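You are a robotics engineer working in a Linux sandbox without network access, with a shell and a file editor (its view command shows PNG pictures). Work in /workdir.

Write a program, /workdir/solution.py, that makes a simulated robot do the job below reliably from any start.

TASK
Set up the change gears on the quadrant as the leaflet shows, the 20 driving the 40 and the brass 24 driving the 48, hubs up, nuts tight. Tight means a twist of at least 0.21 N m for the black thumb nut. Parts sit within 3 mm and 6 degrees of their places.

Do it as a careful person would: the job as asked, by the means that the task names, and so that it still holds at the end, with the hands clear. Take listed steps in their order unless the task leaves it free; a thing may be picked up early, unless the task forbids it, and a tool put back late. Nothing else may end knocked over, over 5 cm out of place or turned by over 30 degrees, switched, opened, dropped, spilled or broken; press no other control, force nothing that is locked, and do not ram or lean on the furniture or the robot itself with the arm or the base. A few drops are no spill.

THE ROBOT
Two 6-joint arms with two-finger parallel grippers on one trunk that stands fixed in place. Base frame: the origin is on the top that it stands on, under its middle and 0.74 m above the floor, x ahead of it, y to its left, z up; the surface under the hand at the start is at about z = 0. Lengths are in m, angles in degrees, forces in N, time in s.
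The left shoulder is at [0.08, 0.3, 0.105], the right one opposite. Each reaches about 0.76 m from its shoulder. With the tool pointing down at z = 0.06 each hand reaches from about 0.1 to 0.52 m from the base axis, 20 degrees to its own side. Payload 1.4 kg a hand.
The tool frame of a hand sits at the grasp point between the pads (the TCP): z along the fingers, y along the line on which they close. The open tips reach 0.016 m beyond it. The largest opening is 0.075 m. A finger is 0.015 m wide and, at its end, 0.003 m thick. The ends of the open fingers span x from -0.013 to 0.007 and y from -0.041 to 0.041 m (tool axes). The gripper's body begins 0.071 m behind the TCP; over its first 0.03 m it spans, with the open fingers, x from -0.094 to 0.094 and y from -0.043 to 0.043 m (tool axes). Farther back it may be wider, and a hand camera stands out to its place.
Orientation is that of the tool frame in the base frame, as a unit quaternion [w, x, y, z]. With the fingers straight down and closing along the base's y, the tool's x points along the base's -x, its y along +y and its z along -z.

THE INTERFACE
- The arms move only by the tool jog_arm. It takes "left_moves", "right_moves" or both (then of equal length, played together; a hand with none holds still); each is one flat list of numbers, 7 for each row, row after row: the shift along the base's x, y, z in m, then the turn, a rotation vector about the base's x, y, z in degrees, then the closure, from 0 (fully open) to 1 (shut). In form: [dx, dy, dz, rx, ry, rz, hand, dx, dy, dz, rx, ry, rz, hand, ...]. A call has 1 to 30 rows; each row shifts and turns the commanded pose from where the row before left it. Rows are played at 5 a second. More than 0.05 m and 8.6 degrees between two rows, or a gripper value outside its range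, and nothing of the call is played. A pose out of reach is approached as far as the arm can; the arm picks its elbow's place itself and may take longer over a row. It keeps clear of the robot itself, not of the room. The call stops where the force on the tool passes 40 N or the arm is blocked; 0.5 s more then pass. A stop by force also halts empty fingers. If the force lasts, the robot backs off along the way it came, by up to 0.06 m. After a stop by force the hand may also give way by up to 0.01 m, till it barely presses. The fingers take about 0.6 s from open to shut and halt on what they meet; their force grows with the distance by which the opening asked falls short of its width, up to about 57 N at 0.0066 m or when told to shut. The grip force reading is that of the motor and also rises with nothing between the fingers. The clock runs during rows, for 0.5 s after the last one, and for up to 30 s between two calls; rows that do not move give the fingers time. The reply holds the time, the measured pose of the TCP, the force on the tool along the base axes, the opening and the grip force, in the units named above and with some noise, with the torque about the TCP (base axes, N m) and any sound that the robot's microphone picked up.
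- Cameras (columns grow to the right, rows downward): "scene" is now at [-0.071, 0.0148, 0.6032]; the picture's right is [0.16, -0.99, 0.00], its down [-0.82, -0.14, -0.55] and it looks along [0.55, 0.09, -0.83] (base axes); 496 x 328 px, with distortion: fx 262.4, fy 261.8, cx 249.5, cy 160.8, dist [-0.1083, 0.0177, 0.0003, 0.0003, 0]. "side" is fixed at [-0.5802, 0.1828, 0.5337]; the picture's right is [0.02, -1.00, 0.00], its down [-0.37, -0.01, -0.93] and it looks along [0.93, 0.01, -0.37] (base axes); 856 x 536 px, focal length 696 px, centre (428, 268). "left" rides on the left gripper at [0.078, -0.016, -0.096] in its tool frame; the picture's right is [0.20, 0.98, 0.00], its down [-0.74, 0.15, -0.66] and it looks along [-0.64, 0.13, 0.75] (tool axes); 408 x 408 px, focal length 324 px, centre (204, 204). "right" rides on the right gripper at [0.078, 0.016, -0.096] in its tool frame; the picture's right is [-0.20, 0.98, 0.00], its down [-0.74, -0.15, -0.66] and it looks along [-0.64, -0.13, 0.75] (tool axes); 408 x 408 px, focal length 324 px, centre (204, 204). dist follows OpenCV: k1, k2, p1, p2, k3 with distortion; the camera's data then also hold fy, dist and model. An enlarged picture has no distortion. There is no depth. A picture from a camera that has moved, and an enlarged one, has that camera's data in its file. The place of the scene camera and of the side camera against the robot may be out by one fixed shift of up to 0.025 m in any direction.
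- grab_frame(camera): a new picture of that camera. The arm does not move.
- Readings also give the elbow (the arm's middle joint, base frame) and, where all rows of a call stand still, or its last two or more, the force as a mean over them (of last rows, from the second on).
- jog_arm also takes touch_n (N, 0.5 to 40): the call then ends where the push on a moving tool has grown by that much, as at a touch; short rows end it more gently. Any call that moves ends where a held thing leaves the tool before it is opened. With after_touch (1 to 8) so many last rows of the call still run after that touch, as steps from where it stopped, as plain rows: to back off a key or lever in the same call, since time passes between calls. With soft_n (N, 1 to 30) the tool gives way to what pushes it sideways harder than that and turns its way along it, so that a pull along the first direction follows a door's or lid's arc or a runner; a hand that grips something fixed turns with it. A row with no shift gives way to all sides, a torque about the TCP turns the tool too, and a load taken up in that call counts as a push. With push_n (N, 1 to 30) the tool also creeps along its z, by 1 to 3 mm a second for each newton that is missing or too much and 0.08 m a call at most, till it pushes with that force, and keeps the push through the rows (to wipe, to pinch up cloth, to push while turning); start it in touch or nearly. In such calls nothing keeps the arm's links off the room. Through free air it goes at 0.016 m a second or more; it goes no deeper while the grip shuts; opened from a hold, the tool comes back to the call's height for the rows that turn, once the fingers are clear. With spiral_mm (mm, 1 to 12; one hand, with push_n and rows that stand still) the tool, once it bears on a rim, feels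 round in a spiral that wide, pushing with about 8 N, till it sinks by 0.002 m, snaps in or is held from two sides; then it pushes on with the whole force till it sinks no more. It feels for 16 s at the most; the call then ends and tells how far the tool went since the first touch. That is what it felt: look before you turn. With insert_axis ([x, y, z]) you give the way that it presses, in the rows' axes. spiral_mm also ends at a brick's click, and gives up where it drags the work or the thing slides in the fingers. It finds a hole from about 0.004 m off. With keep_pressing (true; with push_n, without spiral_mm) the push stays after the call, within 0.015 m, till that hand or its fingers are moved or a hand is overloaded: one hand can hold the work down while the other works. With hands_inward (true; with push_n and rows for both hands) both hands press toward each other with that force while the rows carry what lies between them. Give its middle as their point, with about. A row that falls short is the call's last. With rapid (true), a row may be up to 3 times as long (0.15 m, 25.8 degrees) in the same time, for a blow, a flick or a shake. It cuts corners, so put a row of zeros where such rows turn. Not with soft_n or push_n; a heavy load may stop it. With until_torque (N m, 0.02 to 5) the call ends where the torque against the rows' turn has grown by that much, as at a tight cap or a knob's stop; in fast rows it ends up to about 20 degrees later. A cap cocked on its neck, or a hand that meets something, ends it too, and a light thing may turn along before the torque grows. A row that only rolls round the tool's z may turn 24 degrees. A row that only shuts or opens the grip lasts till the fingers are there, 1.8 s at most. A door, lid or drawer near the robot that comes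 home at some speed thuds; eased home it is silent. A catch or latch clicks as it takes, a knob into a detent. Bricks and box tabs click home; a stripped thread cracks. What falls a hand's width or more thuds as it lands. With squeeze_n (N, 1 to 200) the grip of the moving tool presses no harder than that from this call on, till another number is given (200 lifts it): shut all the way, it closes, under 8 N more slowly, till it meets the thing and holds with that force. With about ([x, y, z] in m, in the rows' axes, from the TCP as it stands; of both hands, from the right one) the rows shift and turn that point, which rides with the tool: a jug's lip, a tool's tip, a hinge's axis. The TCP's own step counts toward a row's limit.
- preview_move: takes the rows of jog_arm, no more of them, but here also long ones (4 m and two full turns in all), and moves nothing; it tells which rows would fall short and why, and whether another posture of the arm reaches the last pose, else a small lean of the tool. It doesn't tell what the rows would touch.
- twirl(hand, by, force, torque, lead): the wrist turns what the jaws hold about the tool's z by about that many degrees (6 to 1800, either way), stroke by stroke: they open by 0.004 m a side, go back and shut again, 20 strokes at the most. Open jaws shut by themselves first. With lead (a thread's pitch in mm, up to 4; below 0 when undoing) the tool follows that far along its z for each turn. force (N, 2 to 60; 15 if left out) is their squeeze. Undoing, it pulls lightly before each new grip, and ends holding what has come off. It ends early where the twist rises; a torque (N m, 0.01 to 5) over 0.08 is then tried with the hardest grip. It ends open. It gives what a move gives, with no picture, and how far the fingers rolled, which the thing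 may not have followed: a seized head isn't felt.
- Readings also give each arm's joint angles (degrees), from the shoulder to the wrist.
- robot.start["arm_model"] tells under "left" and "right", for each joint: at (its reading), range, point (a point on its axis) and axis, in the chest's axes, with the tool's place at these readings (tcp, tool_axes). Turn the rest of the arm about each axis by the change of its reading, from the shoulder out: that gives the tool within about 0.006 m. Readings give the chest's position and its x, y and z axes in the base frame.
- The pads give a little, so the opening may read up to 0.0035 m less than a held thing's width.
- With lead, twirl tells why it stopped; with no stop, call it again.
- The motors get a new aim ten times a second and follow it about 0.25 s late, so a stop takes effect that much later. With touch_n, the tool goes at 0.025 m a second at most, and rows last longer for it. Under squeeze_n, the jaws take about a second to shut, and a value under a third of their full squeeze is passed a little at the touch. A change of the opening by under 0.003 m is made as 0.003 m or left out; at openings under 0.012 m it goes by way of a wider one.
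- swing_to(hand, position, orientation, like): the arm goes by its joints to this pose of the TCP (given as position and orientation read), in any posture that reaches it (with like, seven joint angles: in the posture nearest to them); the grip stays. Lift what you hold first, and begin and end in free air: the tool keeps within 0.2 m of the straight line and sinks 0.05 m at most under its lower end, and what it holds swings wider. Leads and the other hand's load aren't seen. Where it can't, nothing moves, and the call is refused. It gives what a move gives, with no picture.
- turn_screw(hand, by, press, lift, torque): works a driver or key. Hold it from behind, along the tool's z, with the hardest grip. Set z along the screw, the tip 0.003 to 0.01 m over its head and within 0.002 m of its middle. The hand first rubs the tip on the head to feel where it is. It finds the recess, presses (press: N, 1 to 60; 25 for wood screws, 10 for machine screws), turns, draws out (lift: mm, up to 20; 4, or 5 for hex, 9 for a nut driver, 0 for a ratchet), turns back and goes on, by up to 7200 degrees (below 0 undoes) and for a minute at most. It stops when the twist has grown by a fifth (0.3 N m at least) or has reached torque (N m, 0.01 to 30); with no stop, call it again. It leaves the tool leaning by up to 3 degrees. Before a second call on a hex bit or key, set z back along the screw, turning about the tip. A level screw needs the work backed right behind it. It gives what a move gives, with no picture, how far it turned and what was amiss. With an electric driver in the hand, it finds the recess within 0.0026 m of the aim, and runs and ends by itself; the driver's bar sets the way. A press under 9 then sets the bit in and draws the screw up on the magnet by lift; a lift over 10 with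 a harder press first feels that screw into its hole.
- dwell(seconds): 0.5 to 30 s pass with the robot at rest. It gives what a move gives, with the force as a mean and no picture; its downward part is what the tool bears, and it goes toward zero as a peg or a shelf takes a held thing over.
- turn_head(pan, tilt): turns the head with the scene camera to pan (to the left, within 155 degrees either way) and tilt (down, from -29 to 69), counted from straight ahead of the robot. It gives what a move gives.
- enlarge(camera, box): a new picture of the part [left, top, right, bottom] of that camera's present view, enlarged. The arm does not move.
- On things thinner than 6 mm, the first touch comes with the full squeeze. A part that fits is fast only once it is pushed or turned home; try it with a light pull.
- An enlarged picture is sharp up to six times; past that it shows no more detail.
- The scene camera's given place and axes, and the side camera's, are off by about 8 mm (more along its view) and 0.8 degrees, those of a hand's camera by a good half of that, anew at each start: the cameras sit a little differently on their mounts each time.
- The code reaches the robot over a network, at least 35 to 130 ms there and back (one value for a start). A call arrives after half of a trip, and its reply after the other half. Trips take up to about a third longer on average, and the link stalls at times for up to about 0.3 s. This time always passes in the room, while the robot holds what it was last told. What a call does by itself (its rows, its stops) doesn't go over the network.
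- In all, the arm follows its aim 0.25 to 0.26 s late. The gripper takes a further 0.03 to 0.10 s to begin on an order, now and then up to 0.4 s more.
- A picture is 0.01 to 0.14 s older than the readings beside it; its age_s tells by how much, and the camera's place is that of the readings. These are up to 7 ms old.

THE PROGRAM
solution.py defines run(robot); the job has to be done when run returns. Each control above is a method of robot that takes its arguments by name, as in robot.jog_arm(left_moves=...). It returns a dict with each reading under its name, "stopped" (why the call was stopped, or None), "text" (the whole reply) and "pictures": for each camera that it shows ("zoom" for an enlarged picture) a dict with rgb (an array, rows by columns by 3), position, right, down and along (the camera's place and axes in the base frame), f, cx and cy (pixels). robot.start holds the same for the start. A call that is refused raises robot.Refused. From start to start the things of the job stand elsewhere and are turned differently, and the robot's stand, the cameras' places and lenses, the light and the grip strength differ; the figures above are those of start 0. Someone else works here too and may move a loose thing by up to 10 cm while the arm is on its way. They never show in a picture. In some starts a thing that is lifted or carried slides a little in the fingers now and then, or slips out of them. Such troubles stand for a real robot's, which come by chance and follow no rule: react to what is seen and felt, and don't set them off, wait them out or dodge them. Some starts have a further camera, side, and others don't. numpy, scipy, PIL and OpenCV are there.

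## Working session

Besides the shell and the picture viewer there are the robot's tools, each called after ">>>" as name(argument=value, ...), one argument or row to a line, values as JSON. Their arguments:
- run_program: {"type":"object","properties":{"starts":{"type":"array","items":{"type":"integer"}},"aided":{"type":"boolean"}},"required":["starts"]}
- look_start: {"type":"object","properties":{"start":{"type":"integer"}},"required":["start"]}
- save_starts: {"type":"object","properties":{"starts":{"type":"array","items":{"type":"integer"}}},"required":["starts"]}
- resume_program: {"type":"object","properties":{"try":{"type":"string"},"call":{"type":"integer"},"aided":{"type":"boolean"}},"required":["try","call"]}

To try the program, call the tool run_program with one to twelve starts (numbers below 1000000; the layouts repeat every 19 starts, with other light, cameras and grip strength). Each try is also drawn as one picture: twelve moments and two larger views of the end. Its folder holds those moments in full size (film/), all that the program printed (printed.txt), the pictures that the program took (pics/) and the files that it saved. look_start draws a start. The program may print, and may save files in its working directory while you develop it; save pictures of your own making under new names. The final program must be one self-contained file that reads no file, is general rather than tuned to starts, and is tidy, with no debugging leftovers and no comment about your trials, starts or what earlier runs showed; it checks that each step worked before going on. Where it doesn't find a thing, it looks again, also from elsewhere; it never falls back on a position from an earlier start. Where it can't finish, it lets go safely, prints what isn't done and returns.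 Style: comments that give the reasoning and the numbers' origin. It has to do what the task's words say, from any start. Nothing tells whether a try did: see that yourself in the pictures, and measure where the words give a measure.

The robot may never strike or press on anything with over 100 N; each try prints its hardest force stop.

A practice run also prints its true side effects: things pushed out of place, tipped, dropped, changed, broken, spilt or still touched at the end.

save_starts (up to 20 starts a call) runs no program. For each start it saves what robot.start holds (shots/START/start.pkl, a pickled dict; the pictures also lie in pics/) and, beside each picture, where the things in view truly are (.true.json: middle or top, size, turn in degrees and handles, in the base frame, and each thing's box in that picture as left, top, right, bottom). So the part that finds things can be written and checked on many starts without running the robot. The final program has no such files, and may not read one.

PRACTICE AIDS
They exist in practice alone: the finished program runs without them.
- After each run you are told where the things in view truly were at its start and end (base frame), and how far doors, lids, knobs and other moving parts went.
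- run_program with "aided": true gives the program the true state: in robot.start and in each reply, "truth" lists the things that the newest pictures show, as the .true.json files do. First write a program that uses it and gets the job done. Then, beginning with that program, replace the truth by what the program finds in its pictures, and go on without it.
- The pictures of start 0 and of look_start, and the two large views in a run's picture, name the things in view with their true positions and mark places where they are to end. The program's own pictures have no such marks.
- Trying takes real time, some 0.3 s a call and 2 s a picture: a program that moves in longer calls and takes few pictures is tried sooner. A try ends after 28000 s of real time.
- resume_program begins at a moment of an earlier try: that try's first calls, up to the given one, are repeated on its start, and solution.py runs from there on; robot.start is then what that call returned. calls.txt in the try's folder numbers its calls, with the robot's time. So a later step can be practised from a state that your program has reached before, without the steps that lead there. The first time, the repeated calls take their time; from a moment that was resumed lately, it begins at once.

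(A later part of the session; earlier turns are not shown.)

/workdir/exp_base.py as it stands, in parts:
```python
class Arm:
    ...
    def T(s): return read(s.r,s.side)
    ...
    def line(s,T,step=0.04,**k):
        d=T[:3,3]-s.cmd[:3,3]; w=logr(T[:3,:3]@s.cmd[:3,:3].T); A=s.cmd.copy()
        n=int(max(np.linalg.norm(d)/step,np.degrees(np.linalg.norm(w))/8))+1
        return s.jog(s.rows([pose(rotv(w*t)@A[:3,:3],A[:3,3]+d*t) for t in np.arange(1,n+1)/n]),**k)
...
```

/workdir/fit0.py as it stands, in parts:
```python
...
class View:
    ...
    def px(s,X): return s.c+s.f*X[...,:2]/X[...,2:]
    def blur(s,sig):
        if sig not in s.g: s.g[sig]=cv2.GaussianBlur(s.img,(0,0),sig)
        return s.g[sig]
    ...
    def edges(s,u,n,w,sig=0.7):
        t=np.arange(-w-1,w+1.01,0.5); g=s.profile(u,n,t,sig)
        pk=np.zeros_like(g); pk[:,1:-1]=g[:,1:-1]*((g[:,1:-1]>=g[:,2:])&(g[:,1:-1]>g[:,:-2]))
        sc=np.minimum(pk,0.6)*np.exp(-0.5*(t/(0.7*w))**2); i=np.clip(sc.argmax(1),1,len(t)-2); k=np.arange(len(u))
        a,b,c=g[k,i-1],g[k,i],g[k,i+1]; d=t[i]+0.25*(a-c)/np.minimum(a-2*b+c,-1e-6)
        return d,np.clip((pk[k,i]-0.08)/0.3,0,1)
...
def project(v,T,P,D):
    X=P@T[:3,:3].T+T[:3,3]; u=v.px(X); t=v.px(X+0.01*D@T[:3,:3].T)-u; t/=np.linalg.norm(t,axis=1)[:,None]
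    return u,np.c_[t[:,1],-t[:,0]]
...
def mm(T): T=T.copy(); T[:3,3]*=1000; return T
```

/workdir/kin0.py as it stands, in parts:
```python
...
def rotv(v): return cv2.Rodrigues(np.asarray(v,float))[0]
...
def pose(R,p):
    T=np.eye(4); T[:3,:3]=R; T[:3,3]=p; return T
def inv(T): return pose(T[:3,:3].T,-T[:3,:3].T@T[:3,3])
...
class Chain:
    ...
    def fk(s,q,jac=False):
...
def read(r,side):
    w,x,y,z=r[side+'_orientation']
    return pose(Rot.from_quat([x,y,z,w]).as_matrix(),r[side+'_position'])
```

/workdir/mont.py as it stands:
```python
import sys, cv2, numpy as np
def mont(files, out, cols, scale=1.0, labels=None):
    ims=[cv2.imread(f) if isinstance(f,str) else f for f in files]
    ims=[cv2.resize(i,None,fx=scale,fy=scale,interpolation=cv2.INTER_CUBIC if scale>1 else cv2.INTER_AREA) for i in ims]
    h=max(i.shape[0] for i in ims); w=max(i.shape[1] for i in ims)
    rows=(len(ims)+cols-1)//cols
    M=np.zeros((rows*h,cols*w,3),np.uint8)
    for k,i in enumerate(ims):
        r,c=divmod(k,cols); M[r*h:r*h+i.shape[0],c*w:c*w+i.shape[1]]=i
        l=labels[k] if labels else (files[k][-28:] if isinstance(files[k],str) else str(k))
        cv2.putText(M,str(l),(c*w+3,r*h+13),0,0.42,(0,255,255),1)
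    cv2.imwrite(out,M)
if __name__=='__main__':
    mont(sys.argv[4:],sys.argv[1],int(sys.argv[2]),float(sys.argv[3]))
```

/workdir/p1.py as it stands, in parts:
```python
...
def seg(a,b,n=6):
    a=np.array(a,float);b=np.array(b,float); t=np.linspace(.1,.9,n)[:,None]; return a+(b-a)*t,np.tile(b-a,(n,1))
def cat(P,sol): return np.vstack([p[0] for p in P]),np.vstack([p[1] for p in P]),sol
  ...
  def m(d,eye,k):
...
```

View /workdir/my/m1.png

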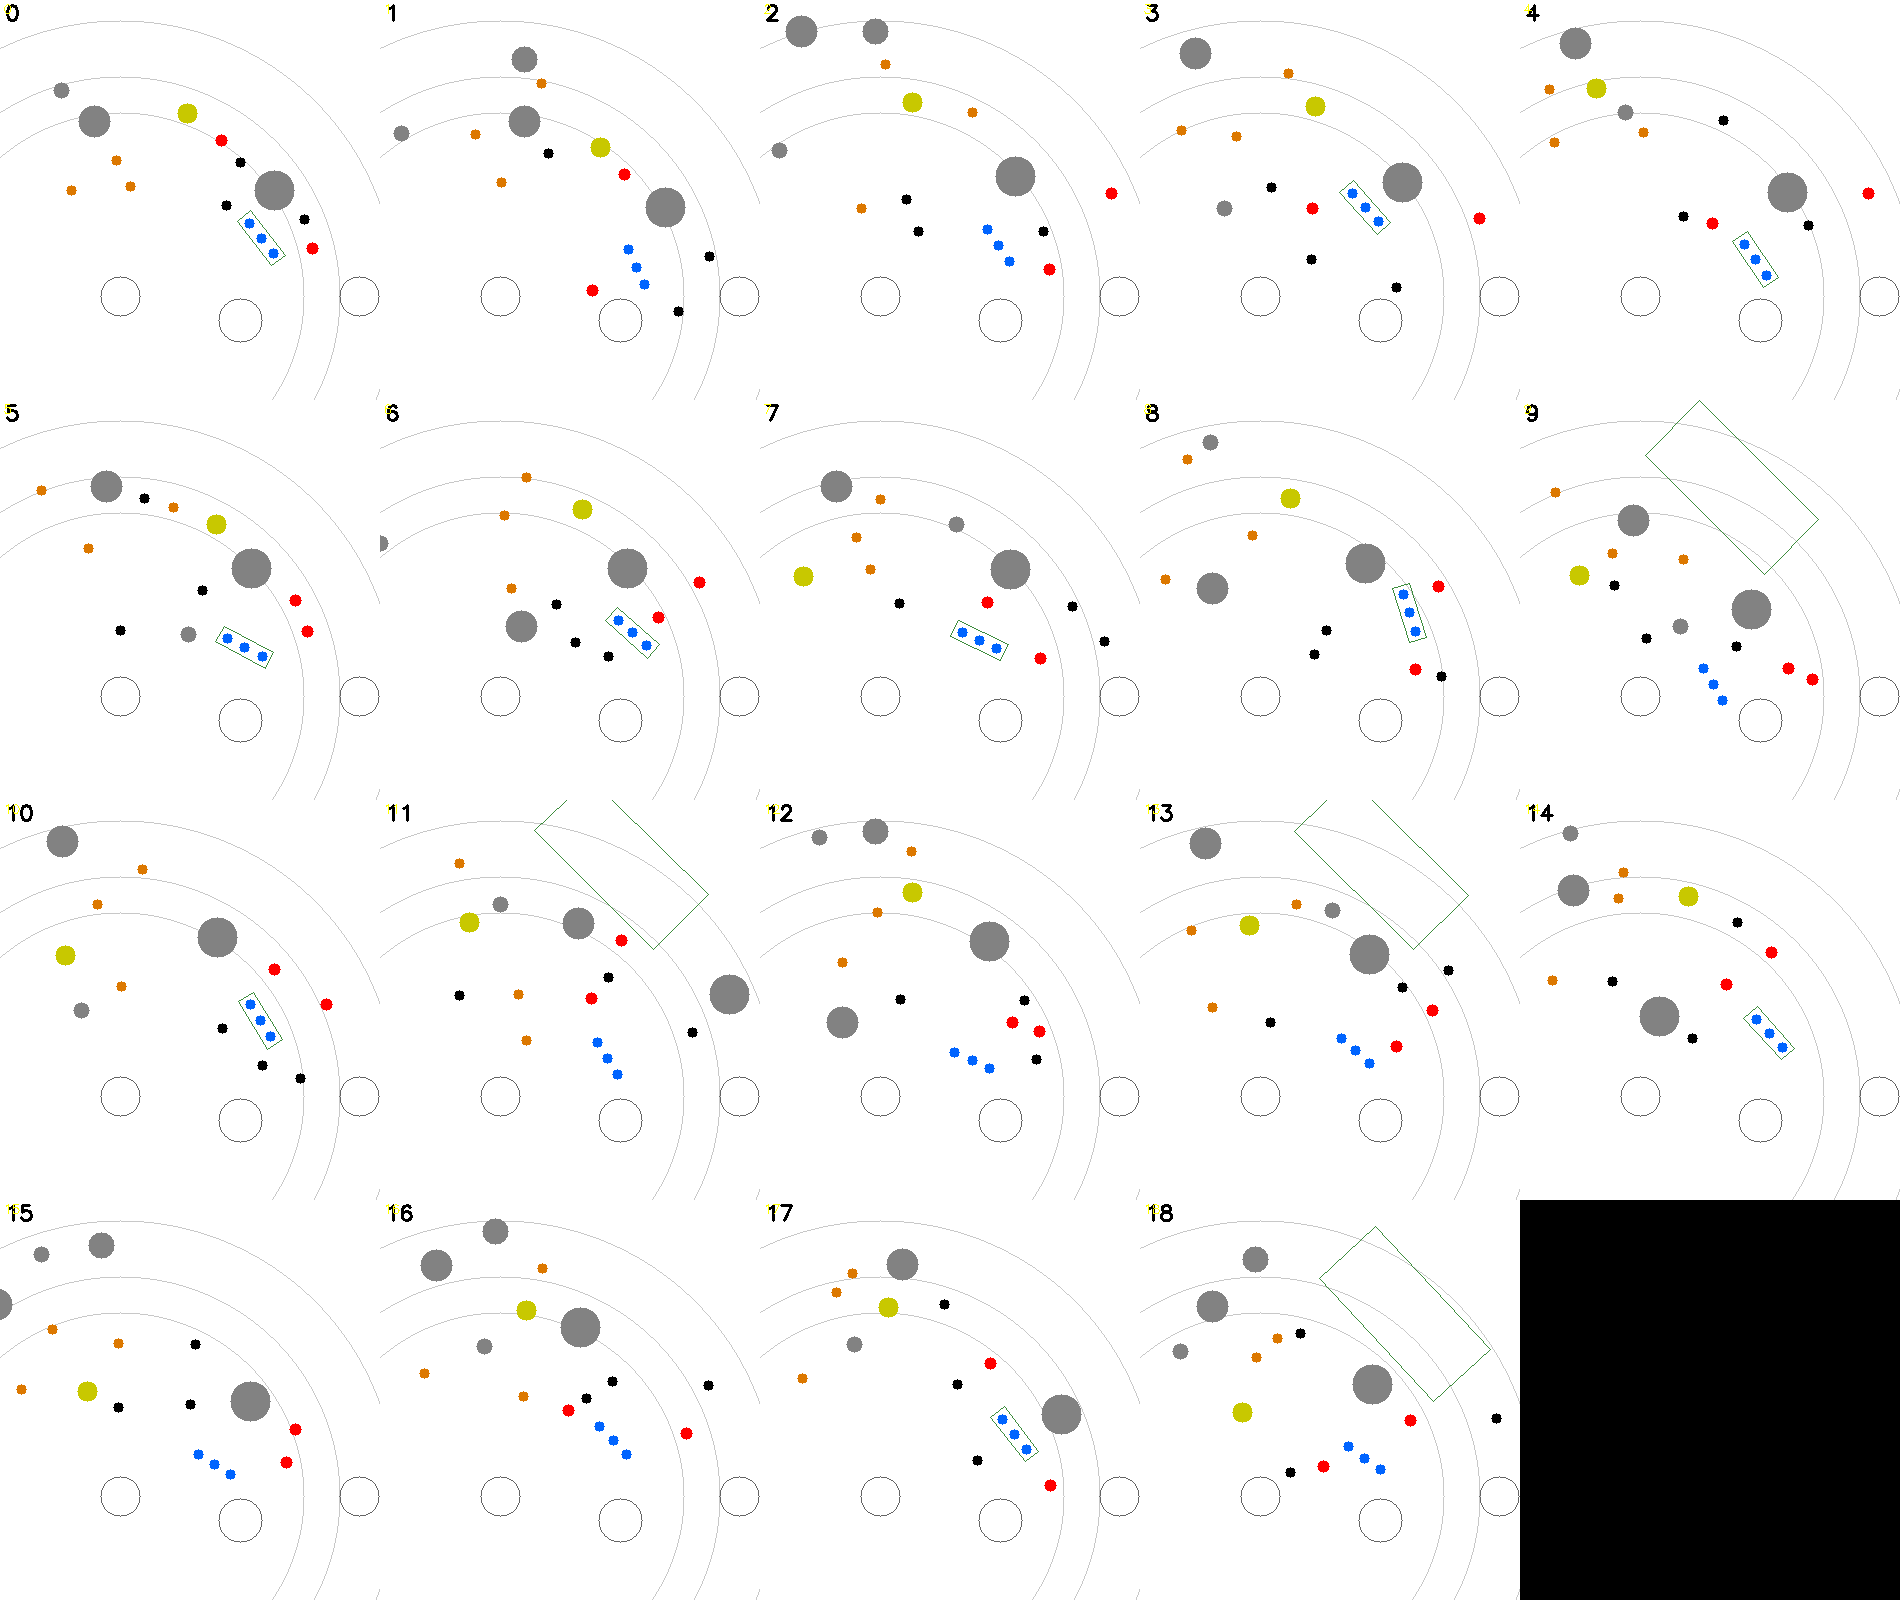

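View /workdir/my/m2.png

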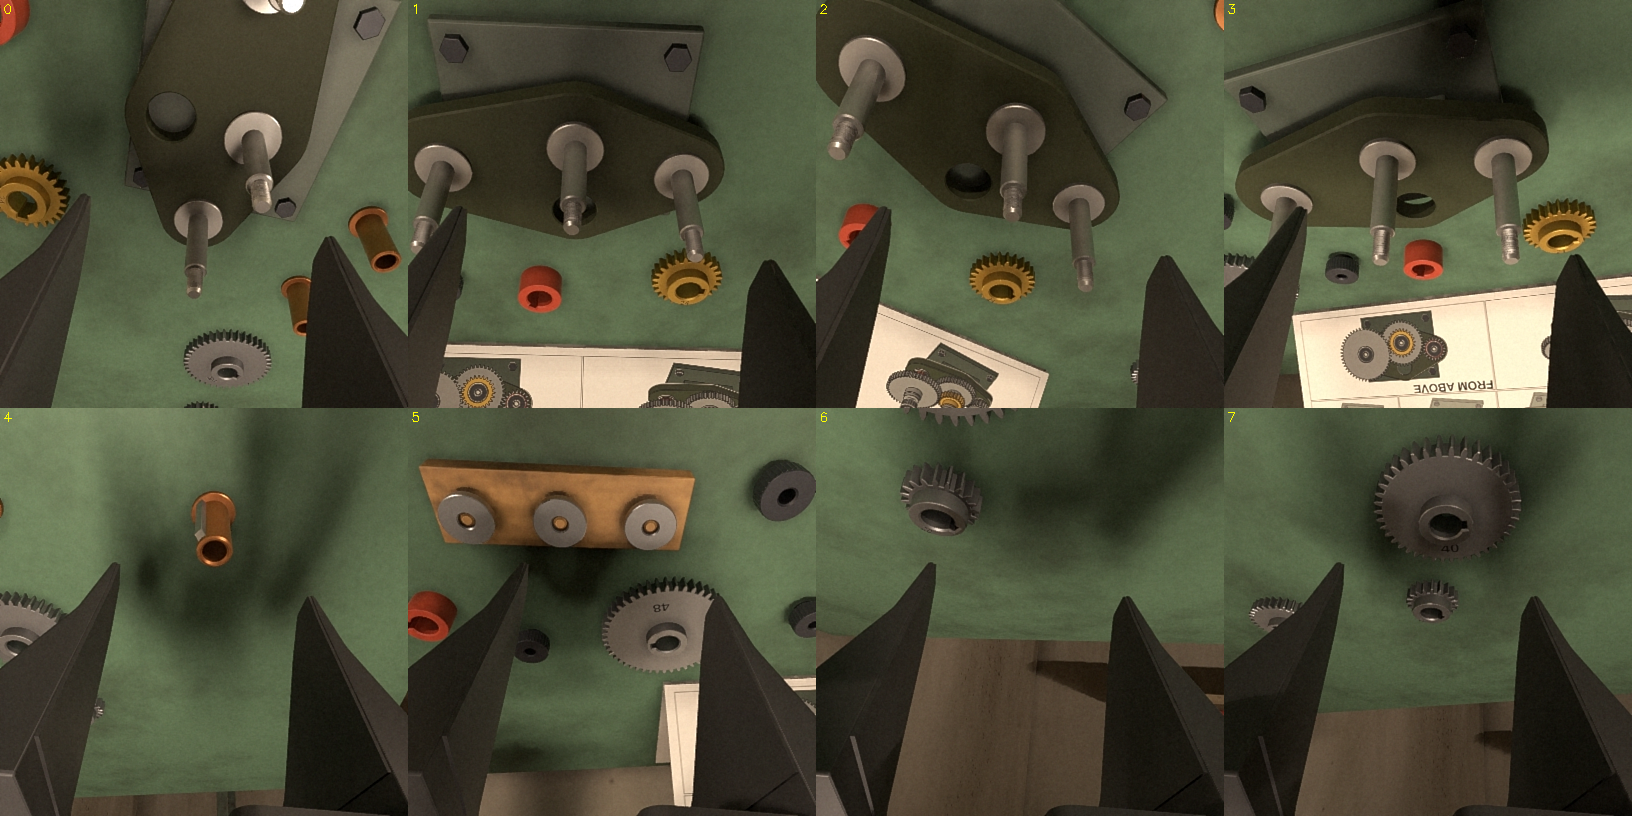

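```bash
cd /workdir; cat > t1.py <<'E'
from fit0 import *
from mont import mont
st,log=pickle.load(open('runs/007_start6/log.pkl','rb'))
r=log[5]['r']; print({k:v for k,v in r.items() if k.startswith('left')}); print(r['text'][:900])
for side in('left','right'):
    c=Chain(st,side); T,Jm,P=c.fk(np.array([0,0,0,0,np.pi/2,0]),True); print((T*1).round(4)); print((P*1e3).round(2)); print(Jm[3:].T.round(4))
ims=[]
for s in (0,1,2,3):
    d=pickle.load(open(f'shots/{s}/start.pkl','rb'))
    for k in ('left','right'):
        ims.append((255*(d['pictures'][k]['rgb'][:,:,::-1]/255.)**0.5).astype(np.uint8))
ims+= [(255*(l['pic']['rgb'][:,:,::-1]/255.)**0.5).astype(np.uint8) for l in log if l['tag']=='fingers'][1:5]
mont(ims,'my/m1.png',4)
E
python3 t1.py
```

```text
{'left_position': [0.4736, 0.379, 0.0925], 'left_orientation': [0.322, 0.4, 0.845, -0.15], 'left_ft_force': [-1.0, -0.7, 0.1], 'left_mean force': [-2.1, -1.26, -0.91], 'left_wrist_torque': [0.02, 0.02, 0.04], 'left_opening': 0.0749, 'left_finger_force': 0.0, 'left_joint angles': [-20.9, 22.1, 0.0, 89.1, 52.9, 50.9, -65.9], 'left_elbow': [0.171, 0.3419, 0.35], "left joints allow a turn about the tool's z of": [50.0, -190.0]}
time_s: 39.0
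left_position: [0.4736, 0.379, 0.0925]
left_orientation: [0.322, 0.4, 0.845, -0.15]
left_ft_force: [-1.0, -0.7, 0.1]
left_mean force: [-2.1, -1.26, -0.91]
left_wrist_torque: [0.02, 0.02, 0.04]
left_opening: 0.0749
left_finger_force: 0.0
left_joint angles: [-20.9, 22.1, 0.0, 89.1, 52.9, 50.9, -65.9]
left_elbow: [0.171, 0.3419, 0.35]
right_position: [0.3063, -0.2965, 0.1227]
right_orientation: [-0.01, -0.001, 1.0, 0.004]
right_ft_force: [0.0, 0.4, -0.1]
right_mean force: [-0.08, -0.12, 0.11]
right_wrist_torque: [-0.02, 0.01, 0.01]
right_opening: 0.0749
right_finger_force: 0.1
right_joint angles: [0.5, 5.0, 0.0, 100.1, 76.1, 89.5, 0.4]
right_elbow: [0.103, -0.2999, 0.368]
left joints allow a turn about the tool's z of: [50.0, -190.0]
chest position: [-0.0001, 0.0001, 0.1051]
chest axes: [[1.0, 0.0, 0.0], [0.0, 1.0, 0.0], [0.0, 0.0, 1.0]]
head pan, tilt: [16.7, 56.9]
[[ 1.000e+00  1.000e-04 -1.000e-04  6.390e-02]
 [-1.000e-04  1.000e+00 -1.000e-04  3.001e-01]
 [ 1.000e-04  1.000e-04  1.000e+00  8.543e-01]
 [ 0.000e+00  0.000e+00  0.000e+00  1.000e+00]]
[[ 59.9  300.1   64.2 ]
 [ 79.9  300.03 105.1 ]
 [ 79.93 300.08 369.16]
 [ 19.98 300.12 614.08]
 [-19.52 300.07 688.  ]
 [ 19.97 300.11 723.3 ]]
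[[ 0.e+00  0.e+00 -1.e+00]
 [ 0.e+00  1.e+00  0.e+00]
 [ 0.e+00  1.e+00 -0.e+00]
 [ 0.e+00  1.e+00  0.e+00]
 [-1.e+00  0.e+00 -0.e+00]
 [ 1.e-04  1.e-04 -1.e+00]]
[[ 1.000e+00  1.000e-04  2.000e-04  6.400e-02]
 [-1.000e-04  1.000e+00  0.000e+00 -2.999e-01]
 [-2.000e-04 -0.000e+00  1.000e+00  8.543e-01]
 [ 0.000e+00  0.000e+00  0.000e+00  1.000e+00]]
[[  59.9  -299.9    64.2 ]
 [  79.9  -299.85  105.1 ]
 [  79.95 -299.83  369.11]
 [  20.   -299.84  614.06]
 [ -19.5  -299.93  688.08]
 [  20.01 -299.89  723.28]]
[[ 0.e+00  0.e+00  1.e+00]
 [ 1.e-04  1.e+00  0.e+00]
 [ 1.e-04  1.e+00  0.e+00]
 [ 1.e-04  1.e+00 -0.e+00]
 [ 1.e+00 -1.e-04 -2.e-04]
 [ 2.e-04 -0.e+00  1.e+00]]
```

View /workdir/my/m1.png

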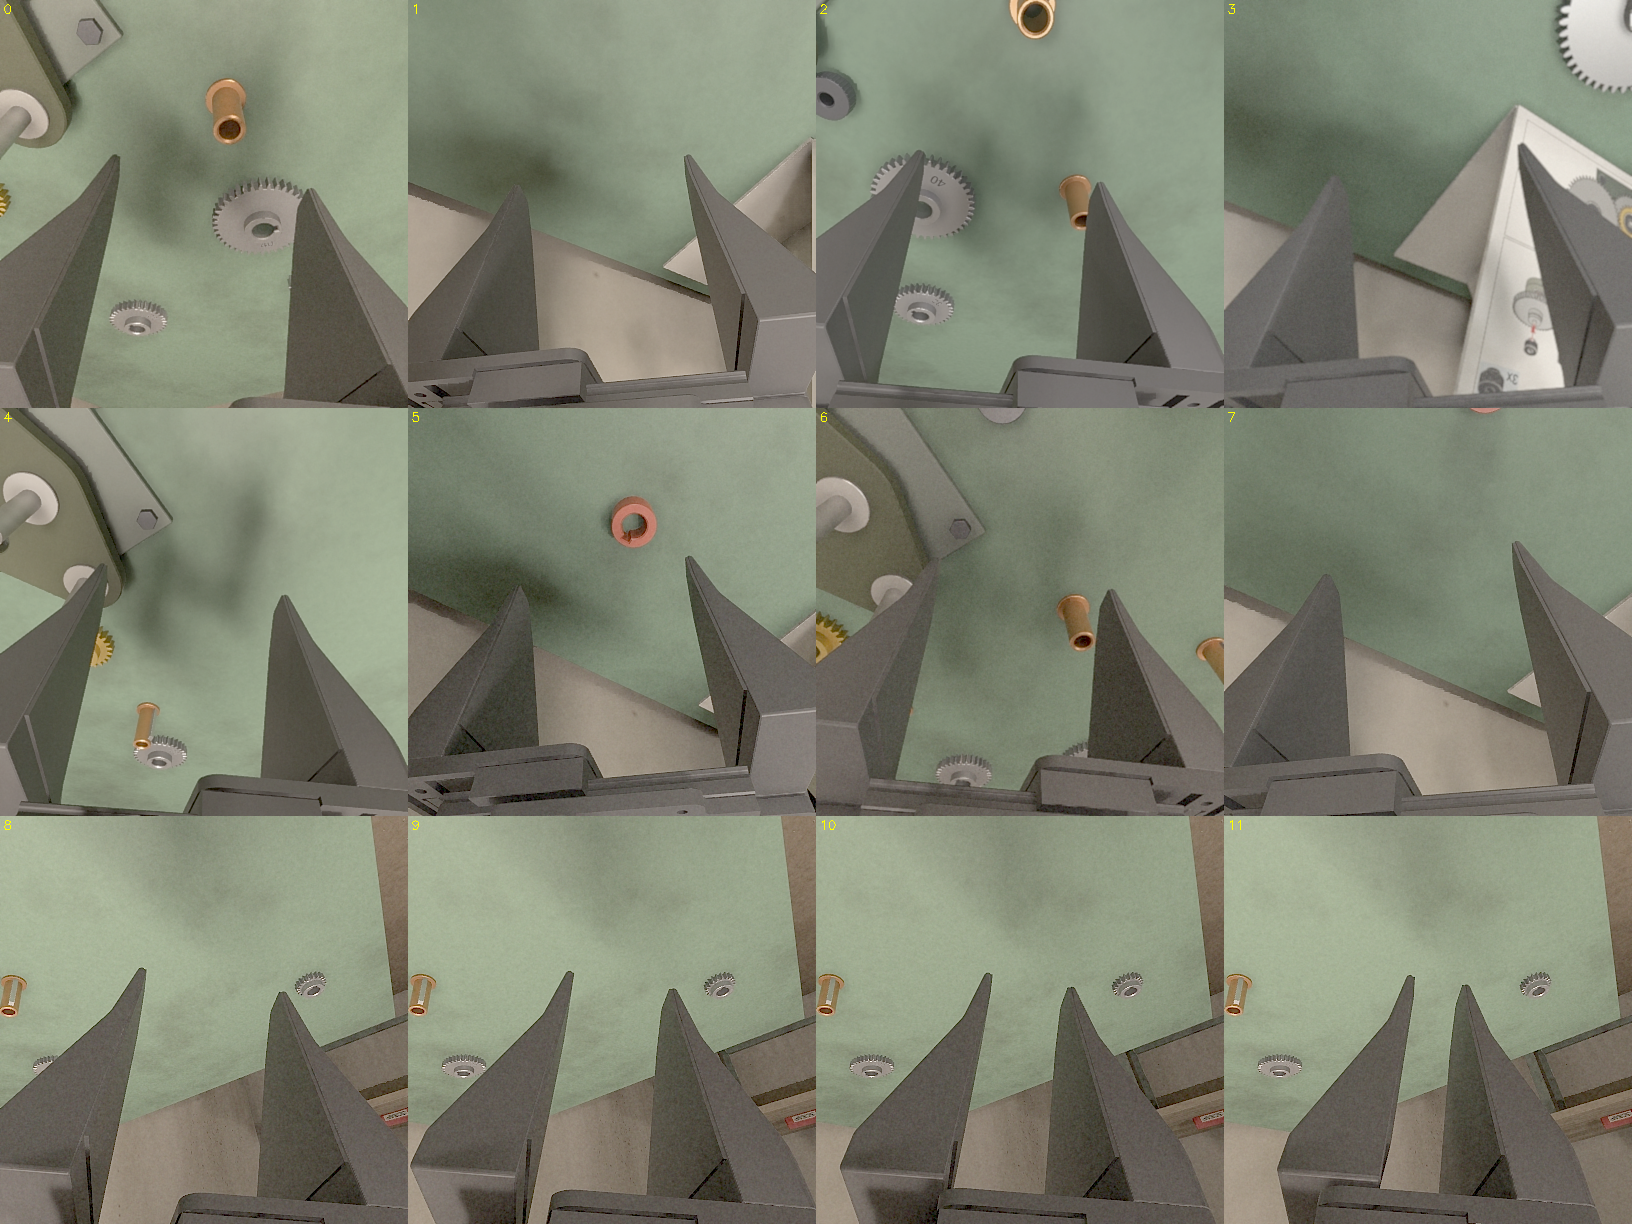

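```bash
cd /workdir; cat > t2.py <<'E'
from p1 import *
import glob
def nominal(sg): 
    R=np.array([[.2021*sg,.9794,.0007*sg],[-.7389,.1529*sg,-.6562],[-.6428,.1321*sg,.7546]]).T
    return pose(Rot.from_matrix(R).as_matrix(),[78.2,-16.2*sg,-96.2])
V=[];O_=[];S=[];grp=[];ms={1:[],-1:[]}
for f in sorted(glob.glob('shots/*/start.pkl')):
    d=pickle.load(open(f,'rb'))
    for k,sg in (('left',1),('right',-1)):
        V.append(View(d['pictures'][k])); O_.append(d[k+'_opening']*500); S.append(sg); grp.append(len(grp)); ms[sg].append(mm(inv(read(d,k))@V[-1].T))
for sg in ms: print(np.mean([m[:3,3] for m in ms[sg]],0).round(2),np.std([m[:3,3] for m in ms[sg]],0).round(2),Rot.from_matrix([m[:3,:3] for m in ms[sg]]).mean().as_matrix().T.round(4).tolist())
st,log=pickle.load(open('runs/007_start6/log.pkl','rb')); g=len(grp)
for l in [l for l in log if l['tag']=='fingers'][:4]:
    V.append(View(l['pic'])); O_.append(l['r']['left_opening']*500); S.append(1); grp.append(g)
def model(d,o,n=6):
    P=[]
    for s in (-1,1):
        I=[(d['i0'],0,d['tz']),(d['i1'],0,d['tz']-4),(d['i2'],0,-4),(d['i3'],0,-25)]
        U=[(d['x0'],d['y0'],d['tz']),(d['x1'],d['y1'],0),(d['x2'],d['y2'],-15)]
        for L in (I,U,[(d['x0'],0,d['tz']),(d['x0'],d['y0'],d['tz'])]):
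            L=[(x,s*(o+y),z) for x,y,z in L]
            P+=[seg(a,b,n) for a,b in zip(L,L[1:])]
    return cat(P,[])
if __name__=='__main__':
    # apex of each finger by thresholding against the table colour
    out=[]
    for v,o,sg in zip(V,O_,S):
        C=nominal(sg); r=[]
        im=cv2.GaussianBlur(v.rgb.astype(np.float32),(0,0),0.8); gr=np.log(im[...,1]+8)-np.log((im[...,0]+im[...,2])/2+8)
        ims=[]
        for s in(-1,1):
            u=v.px((np.array([4,s*(o+1),12])-C[:3,3])@C[:3,:3]).astype(int)
            ims.append(cv2.resize((255*(v.rgb[u[1]-25:u[1]+45,u[0]-30:u[0]+30,::-1]/255.)**.5).astype(np.uint8),None,fx=2,fy=2,interpolation=cv2.INTER_CUBIC))
        out.append(np.hstack(ims))
    mont(out,'my/m1.png',7)
E
python3 t2.py
```

```text
[ 78.27 -16.49 -96.99] [0.81 0.82 0.17] [[0.2028, 0.9792, -0.0007], [-0.7387, 0.1525, -0.6566], [-0.6429, 0.1336, 0.7542]]
[ 77.96  16.37 -97.01] [0.88 0.88 0.5 ] [[-0.2029, 0.9792, 0.0003], [-0.7385, -0.1528, -0.6567], [-0.643, -0.1335, 0.7541]]
```

View /workdir/my/m1.png

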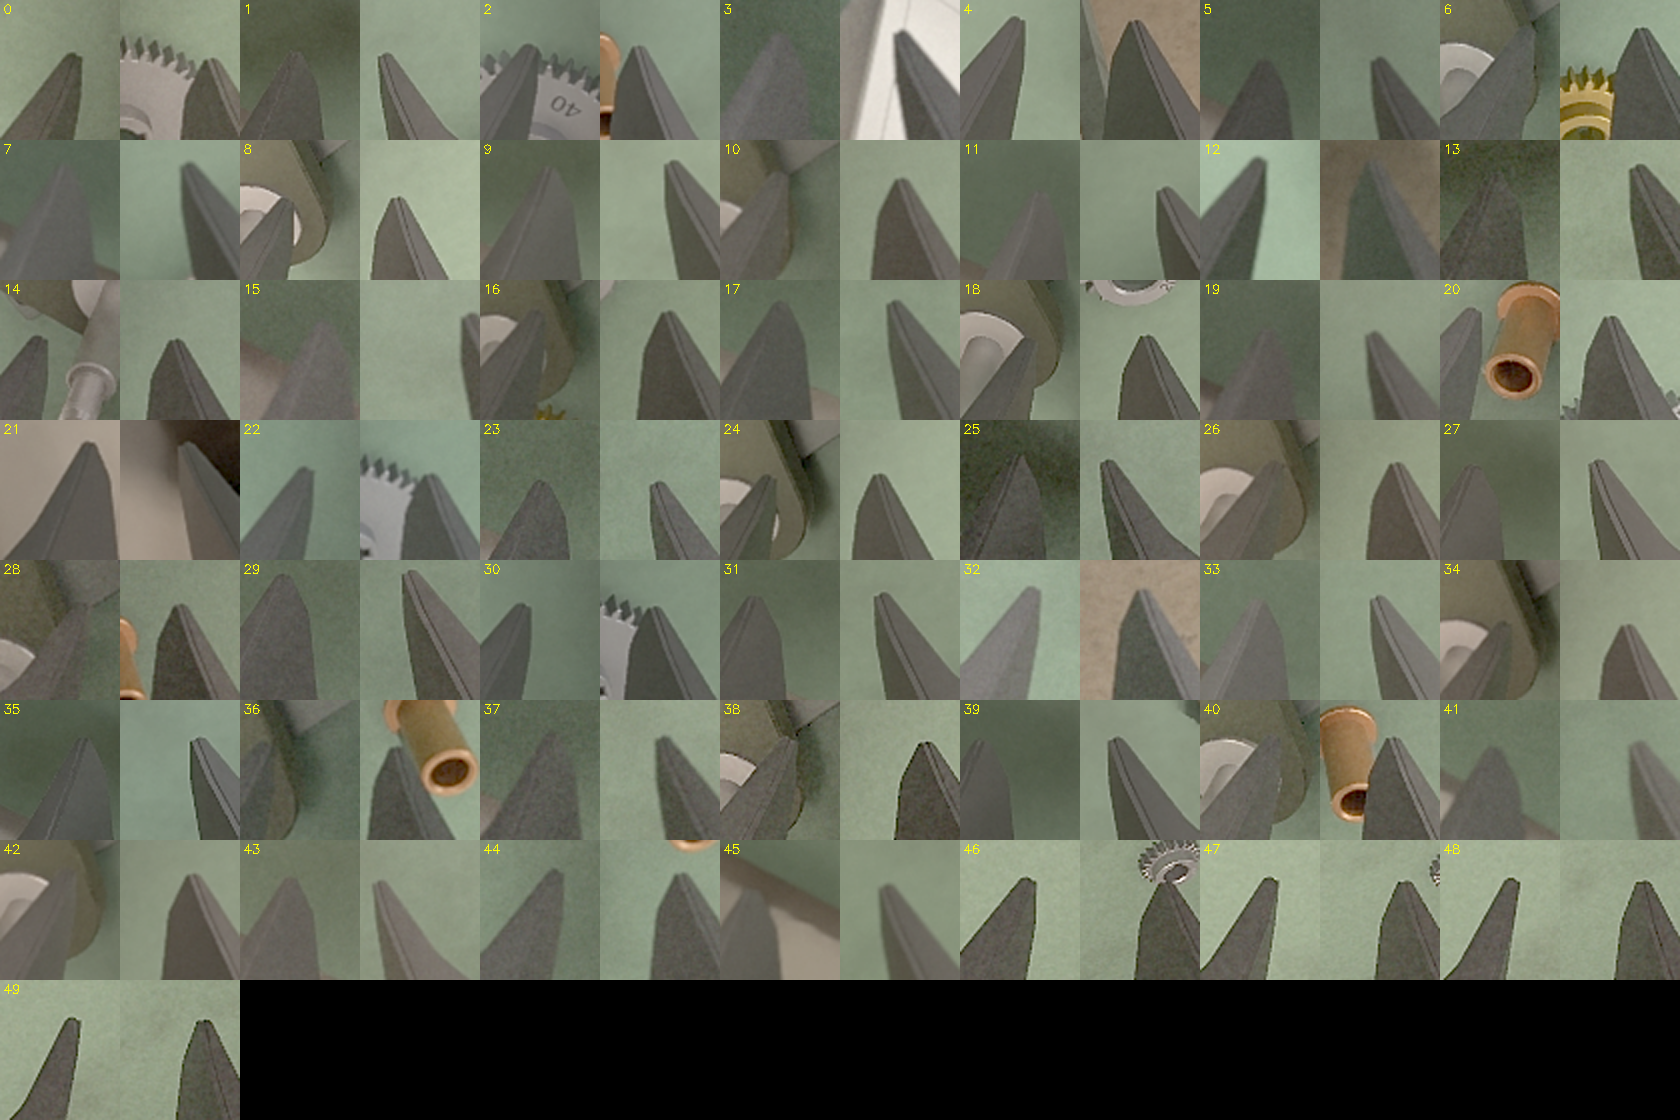

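```bash
cd /workdir; cat > t3.py <<'E'
from t2 import *
d=dict(tz=12,i0=-5,i1=-9,i2=-19,i3=-34,x0=4,y0=2,x1=5.5,y1=4,x2=6.5,y2=6.2)
def nominal(sg): 
    R=np.array([[.2028*sg,.9792,-.0005*sg],[-.7386,.1527*sg,-.6566],[-.6429,.1335*sg,.7542]]).T
    return pose(Rot.from_matrix(R).as_matrix(),[78.1,-16.4*sg,-97])
X={}
for k,v in enumerate(V):
    T=inv(nominal(S[k])); P,D,_=model(d,O_[k]); u,n=project(v,T,P,D)
    I=v.blur(1.0); gx=cv2.Sobel(I,cv2.CV_32F,1,0)/8; gy=cv2.Sobel(I,cv2.CV_32F,0,1)/8
    G=[np.linalg.norm(gx*np.cos(a)+gy*np.sin(a),axis=2) for a in np.arange(12)*np.pi/12]
    G=[np.maximum(G[j]-G[(j+6)%12],0) for j in range(12)]; G=[np.pad(cv2.GaussianBlur(g/(g+0.1),(0,0),1.0),200) for g in G]; best=None;R=28
    for dz in range(-8,9,2):
        T2=pose(np.eye(3),[0,0,dz])@T; u,n=project(v,T2,P,D); kk=np.round(np.arctan2(n[:,1],n[:,0])/np.pi*12).astype(int)%12; u=np.round(u).astype(int)+200
        sc=sum(G[i][y-R:y+R+1,x-R:x+R+1] for i,(x,y) in zip(kk,u))/len(u)
        if best is None or sc.max()>best[0]: y,x=np.unravel_index(sc.argmax(),sc.shape); best=(sc.max(),np.array([(x-R)*135/324,(y-R)*135/324,dz,0,0,0]))
    if grp[k] not in X: X[grp[k]]=best[1].astype(float)
keys=list(X); names=list(d); nf=len(names)
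def Tk(k,x): return pose(rotv(np.radians(x[3:])),x[:3])@inv(nominal(S[k]))
Pr=np.diag(1/np.array([3,3,3,.3,.3,.3])**2)
for it,w in enumerate([4,4,3,3,3,2.5,2,2,2,2,1.5,1.5,1.5,1.5]):
    H=np.zeros((nf+6*len(keys),)*2); g=np.zeros(len(H)); st=[]
    for k,v in enumerate(V):
        x=X[grp[k]]; i0=nf+6*keys.index(grp[k]); P,D,_=model(d,O_[k]); u,n=project(v,Tk(k,x),P,D); e,wt=v.edges(u,n,w); wt=wt/(1+(e/(0.3*w))**2)**2
        Jm=np.zeros((len(u),len(H)))
        for j,nm in enumerate(names):
            d2=dict(d); d2[nm]+=.01; Jm[:,j]=((project(v,Tk(k,x),*model(d2,O_[k])[:2])[0]-u)*n).sum(1)/.01
        for j in range(6): Jm[:,i0+j]=((project(v,Tk(k,x+.01*np.eye(6)[j]),P,D)[0]-u)*n).sum(1)/.01
        H+=Jm.T@(Jm*wt[:,None])*2; g+=Jm.T@(wt*e)*2; st.append((np.sqrt((wt*e*e).sum()/wt.sum()),wt.mean()))
    for i,k in enumerate(keys): s=slice(nf+6*i,nf+6*i+6); H[s,s]+=Pr; g[s]-=Pr@X[k]
    x=np.linalg.solve(H+np.eye(len(H))*0.01,g)
    for j,nm in enumerate(names): d[nm]+=x[j]
    for i,k in enumerate(keys): X[k]=X[k]+x[nf+6*i:nf+6*i+6]
print({k:round(float(v),2) for k,v in d.items()}); A=np.array(list(X.values())); print(A.mean(0).round(2),A.std(0).round(2)); print(np.array(st).mean(0)); print(X[0].round(2),X[keys[-1]].round(2))
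ims=[]
for k in (0,1,3,8,12,21,25,36,41,49):
    v=V[k]; im=cv2.resize((255*(v.rgb[:,:,::-1]/255.)**.5).astype(np.uint8),None,fx=3,fy=3,interpolation=cv2.INTER_CUBIC); u,n=project(v,Tk(k,X[grp[k]]),*model(d,O_[k])[:2])
    for p in (u+.5)*3-.5: cv2.circle(im,tuple((p*16).astype(int)),16,(255,255,0),-1,cv2.LINE_AA,4)
    ims.append(im[400:800,200:1100])
mont(ims,'my/m1.png',2)
E
python3 t3.py
```

```text
[ 78.27 -16.49 -96.99] [0.81 0.82 0.17] [[0.2028, 0.9792, -0.0007], [-0.7387, 0.1525, -0.6566], [-0.6429, 0.1336, 0.7542]]
[ 77.96  16.37 -97.01] [0.88 0.88 0.5 ] [[-0.2029, 0.9792, 0.0003], [-0.7385, -0.1528, -0.6567], [-0.643, -0.1335, 0.7541]]
{'tz': 12.49, 'i0': -6.18, 'i1': -10.06, 'i2': -20.52, 'i3': -35.29, 'x0': 5.87, 'y0': 2.49, 'x1': 5.66, 'y1': 4.88, 'x2': 5.76, 'y2': 7.52}
[-0.4  -0.13  0.26 -0.01  0.01  0.05] [3.1  2.44 4.66 0.07 0.12 0.17]
[0.16349046 0.66354505]
[ 3.38  3.54 -5.86 -0.09  0.26  0.11] [ 3.42  0.72 -6.07 -0.01 -0.12 -0.24]
```

View /workdir/my/m1.png

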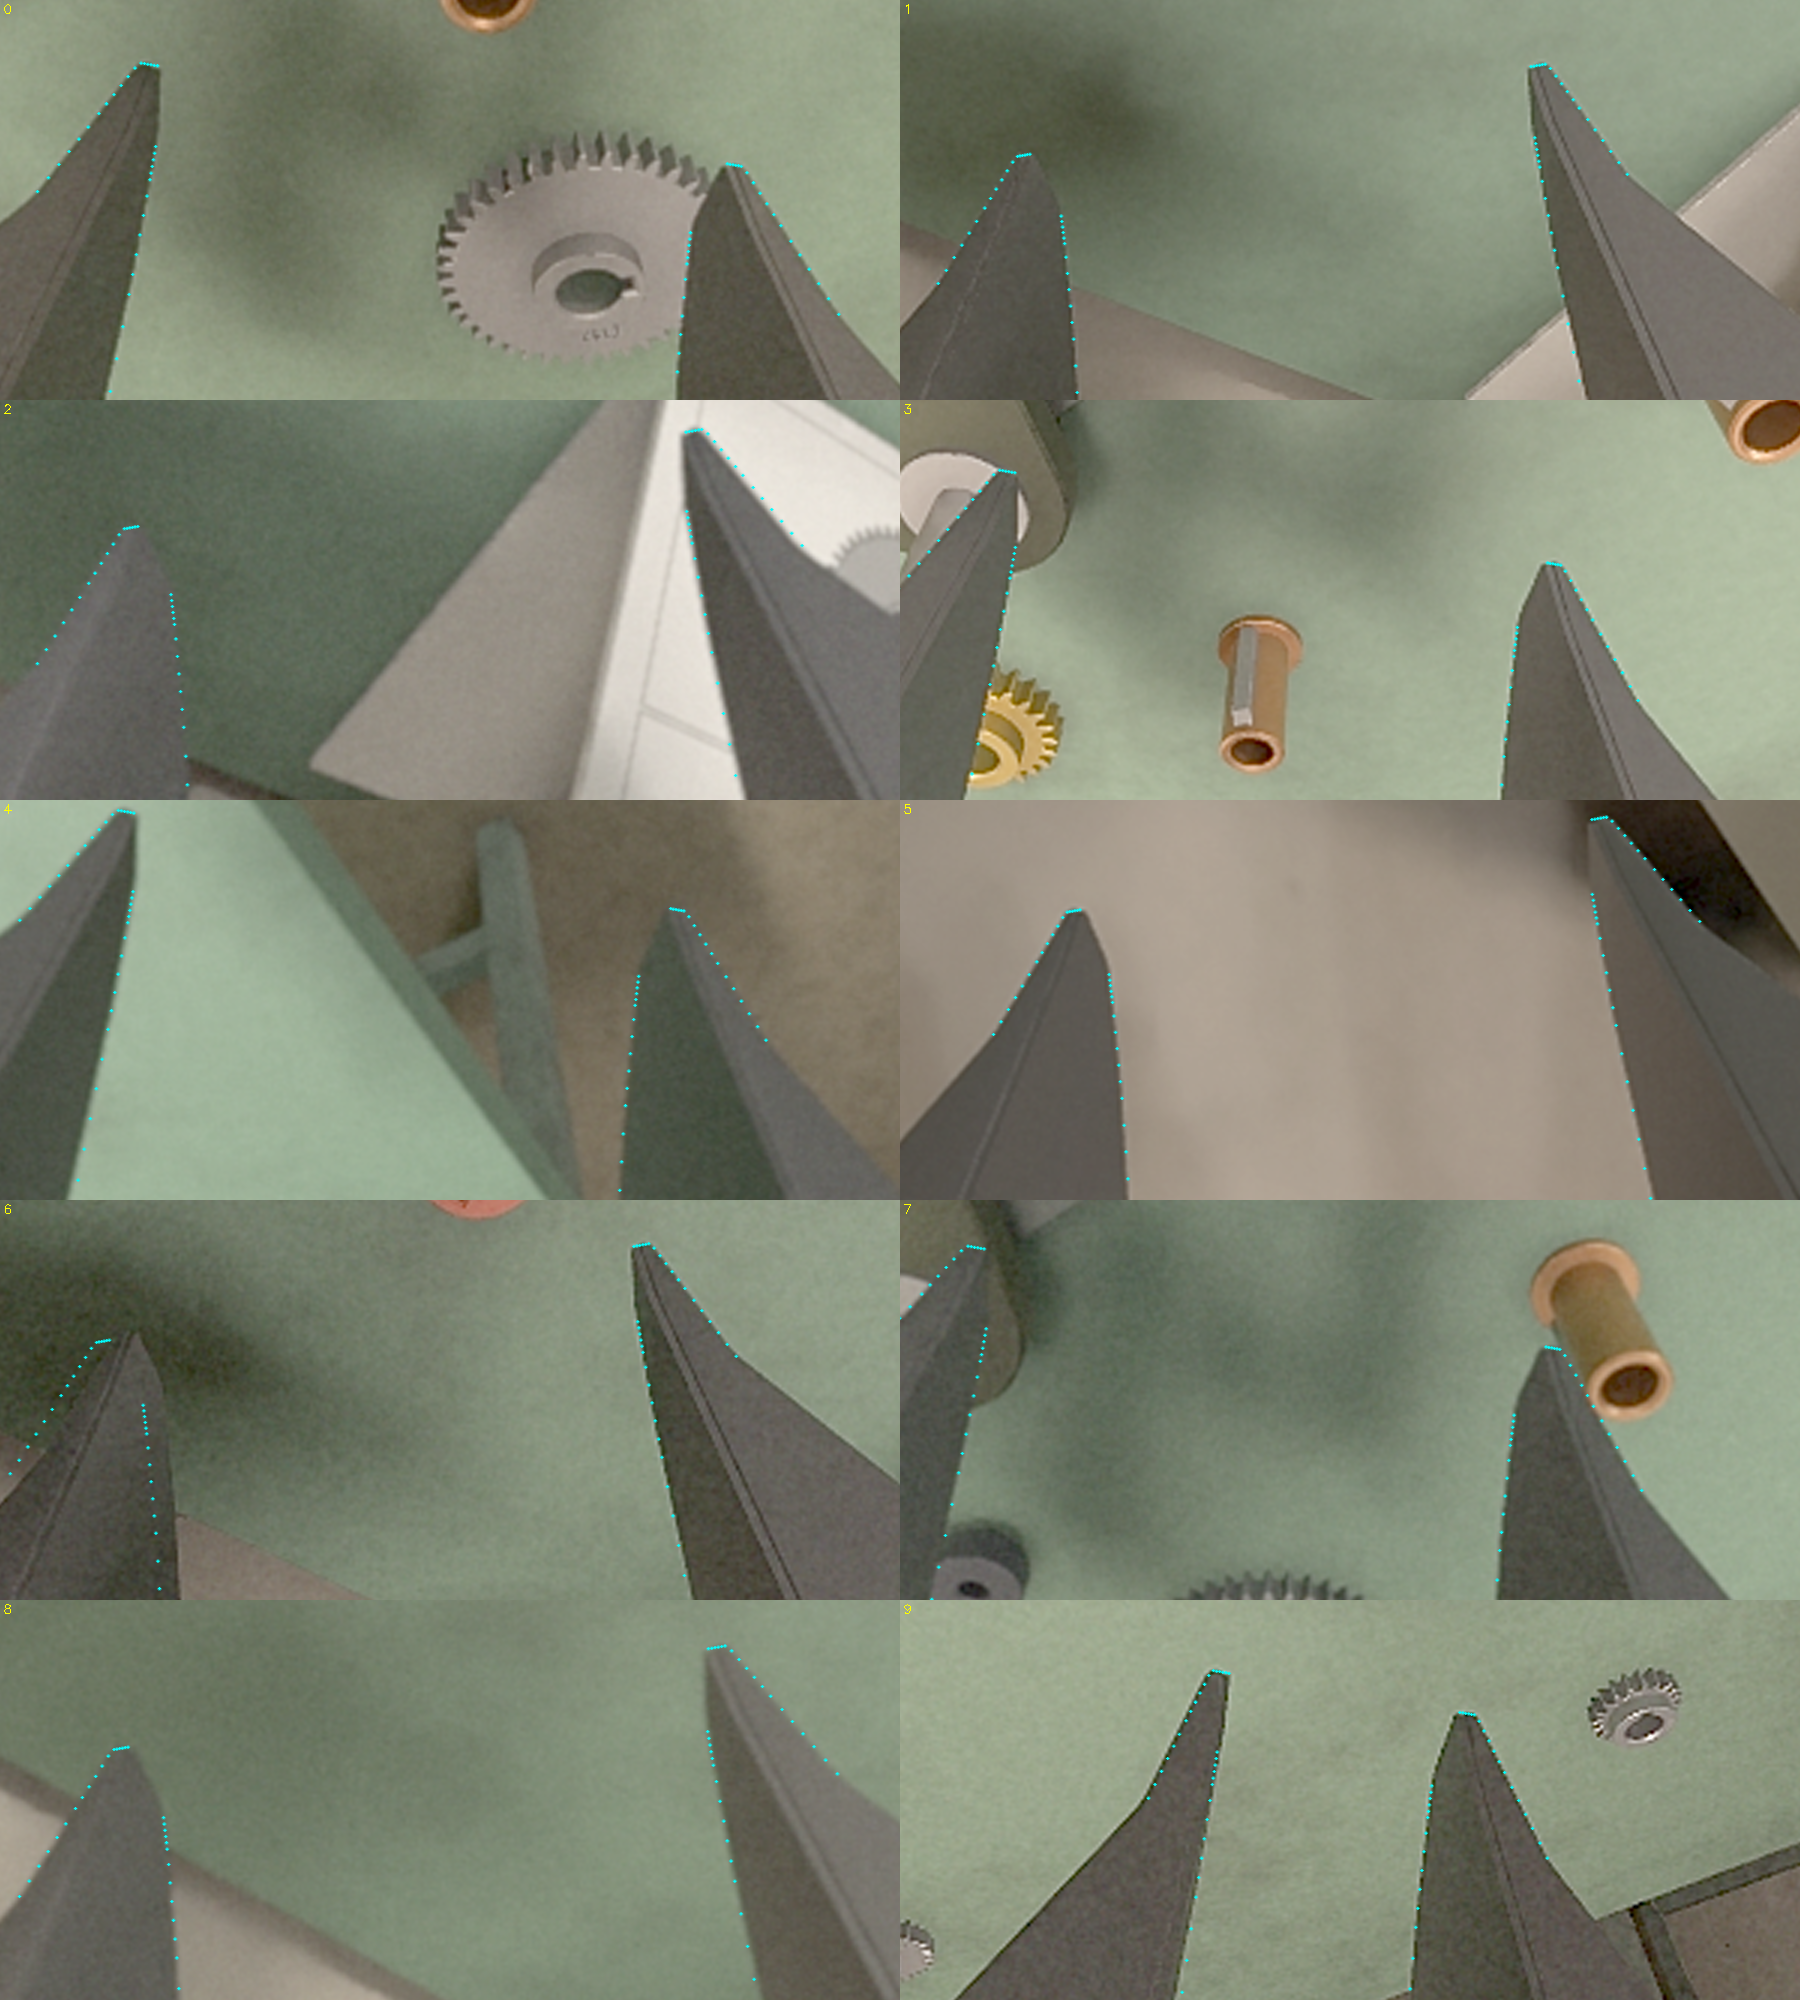

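```bash
cd /workdir
cat > t4.py <<'E'
from fit0 import *
from mont import mont
st,log=pickle.load(open('runs/007_start6/log.pkl','rb')); c=Chain(st,'left'); ims=[]
for l in [l for l in log if l['tag']=='side']:
    v=View(l['pic']); q=np.radians(l['r']['left_joint angles'])[J]+np.radians([0,-.54,.66,1.84,1.57,1.16]); T=mm(c.fk(q)); T[:3,3]-=[-7.5,1,9]; T=inv(mm(v.T))@T
    im=cv2.resize((255*(v.rgb[:,:,::-1]/255.)**.6).astype(np.uint8),None,fx=1.5,fy=1.5)
    f=lambda p: tuple((v.px(T[:3,:3]@np.array(p,float)+T[:3,3])*1.5).astype(int))
    for z in (12,-71,-100,-130,-166):
        cv2.line(im,f((-94,0,z)),f((94,0,z)),(0,0,255),1); cv2.line(im,f((-44,-43,z)),f((-44,43,z)),(0,255,0),1)
    for x in (-94,-44,0,78): cv2.line(im,f((x,0,12)),f((x,0,-166)),(255,255,0),1)
    ims.append(im)
mont(ims,'my/m1.png',3)
E
python3 t4.py
```

```text
(no output)
```

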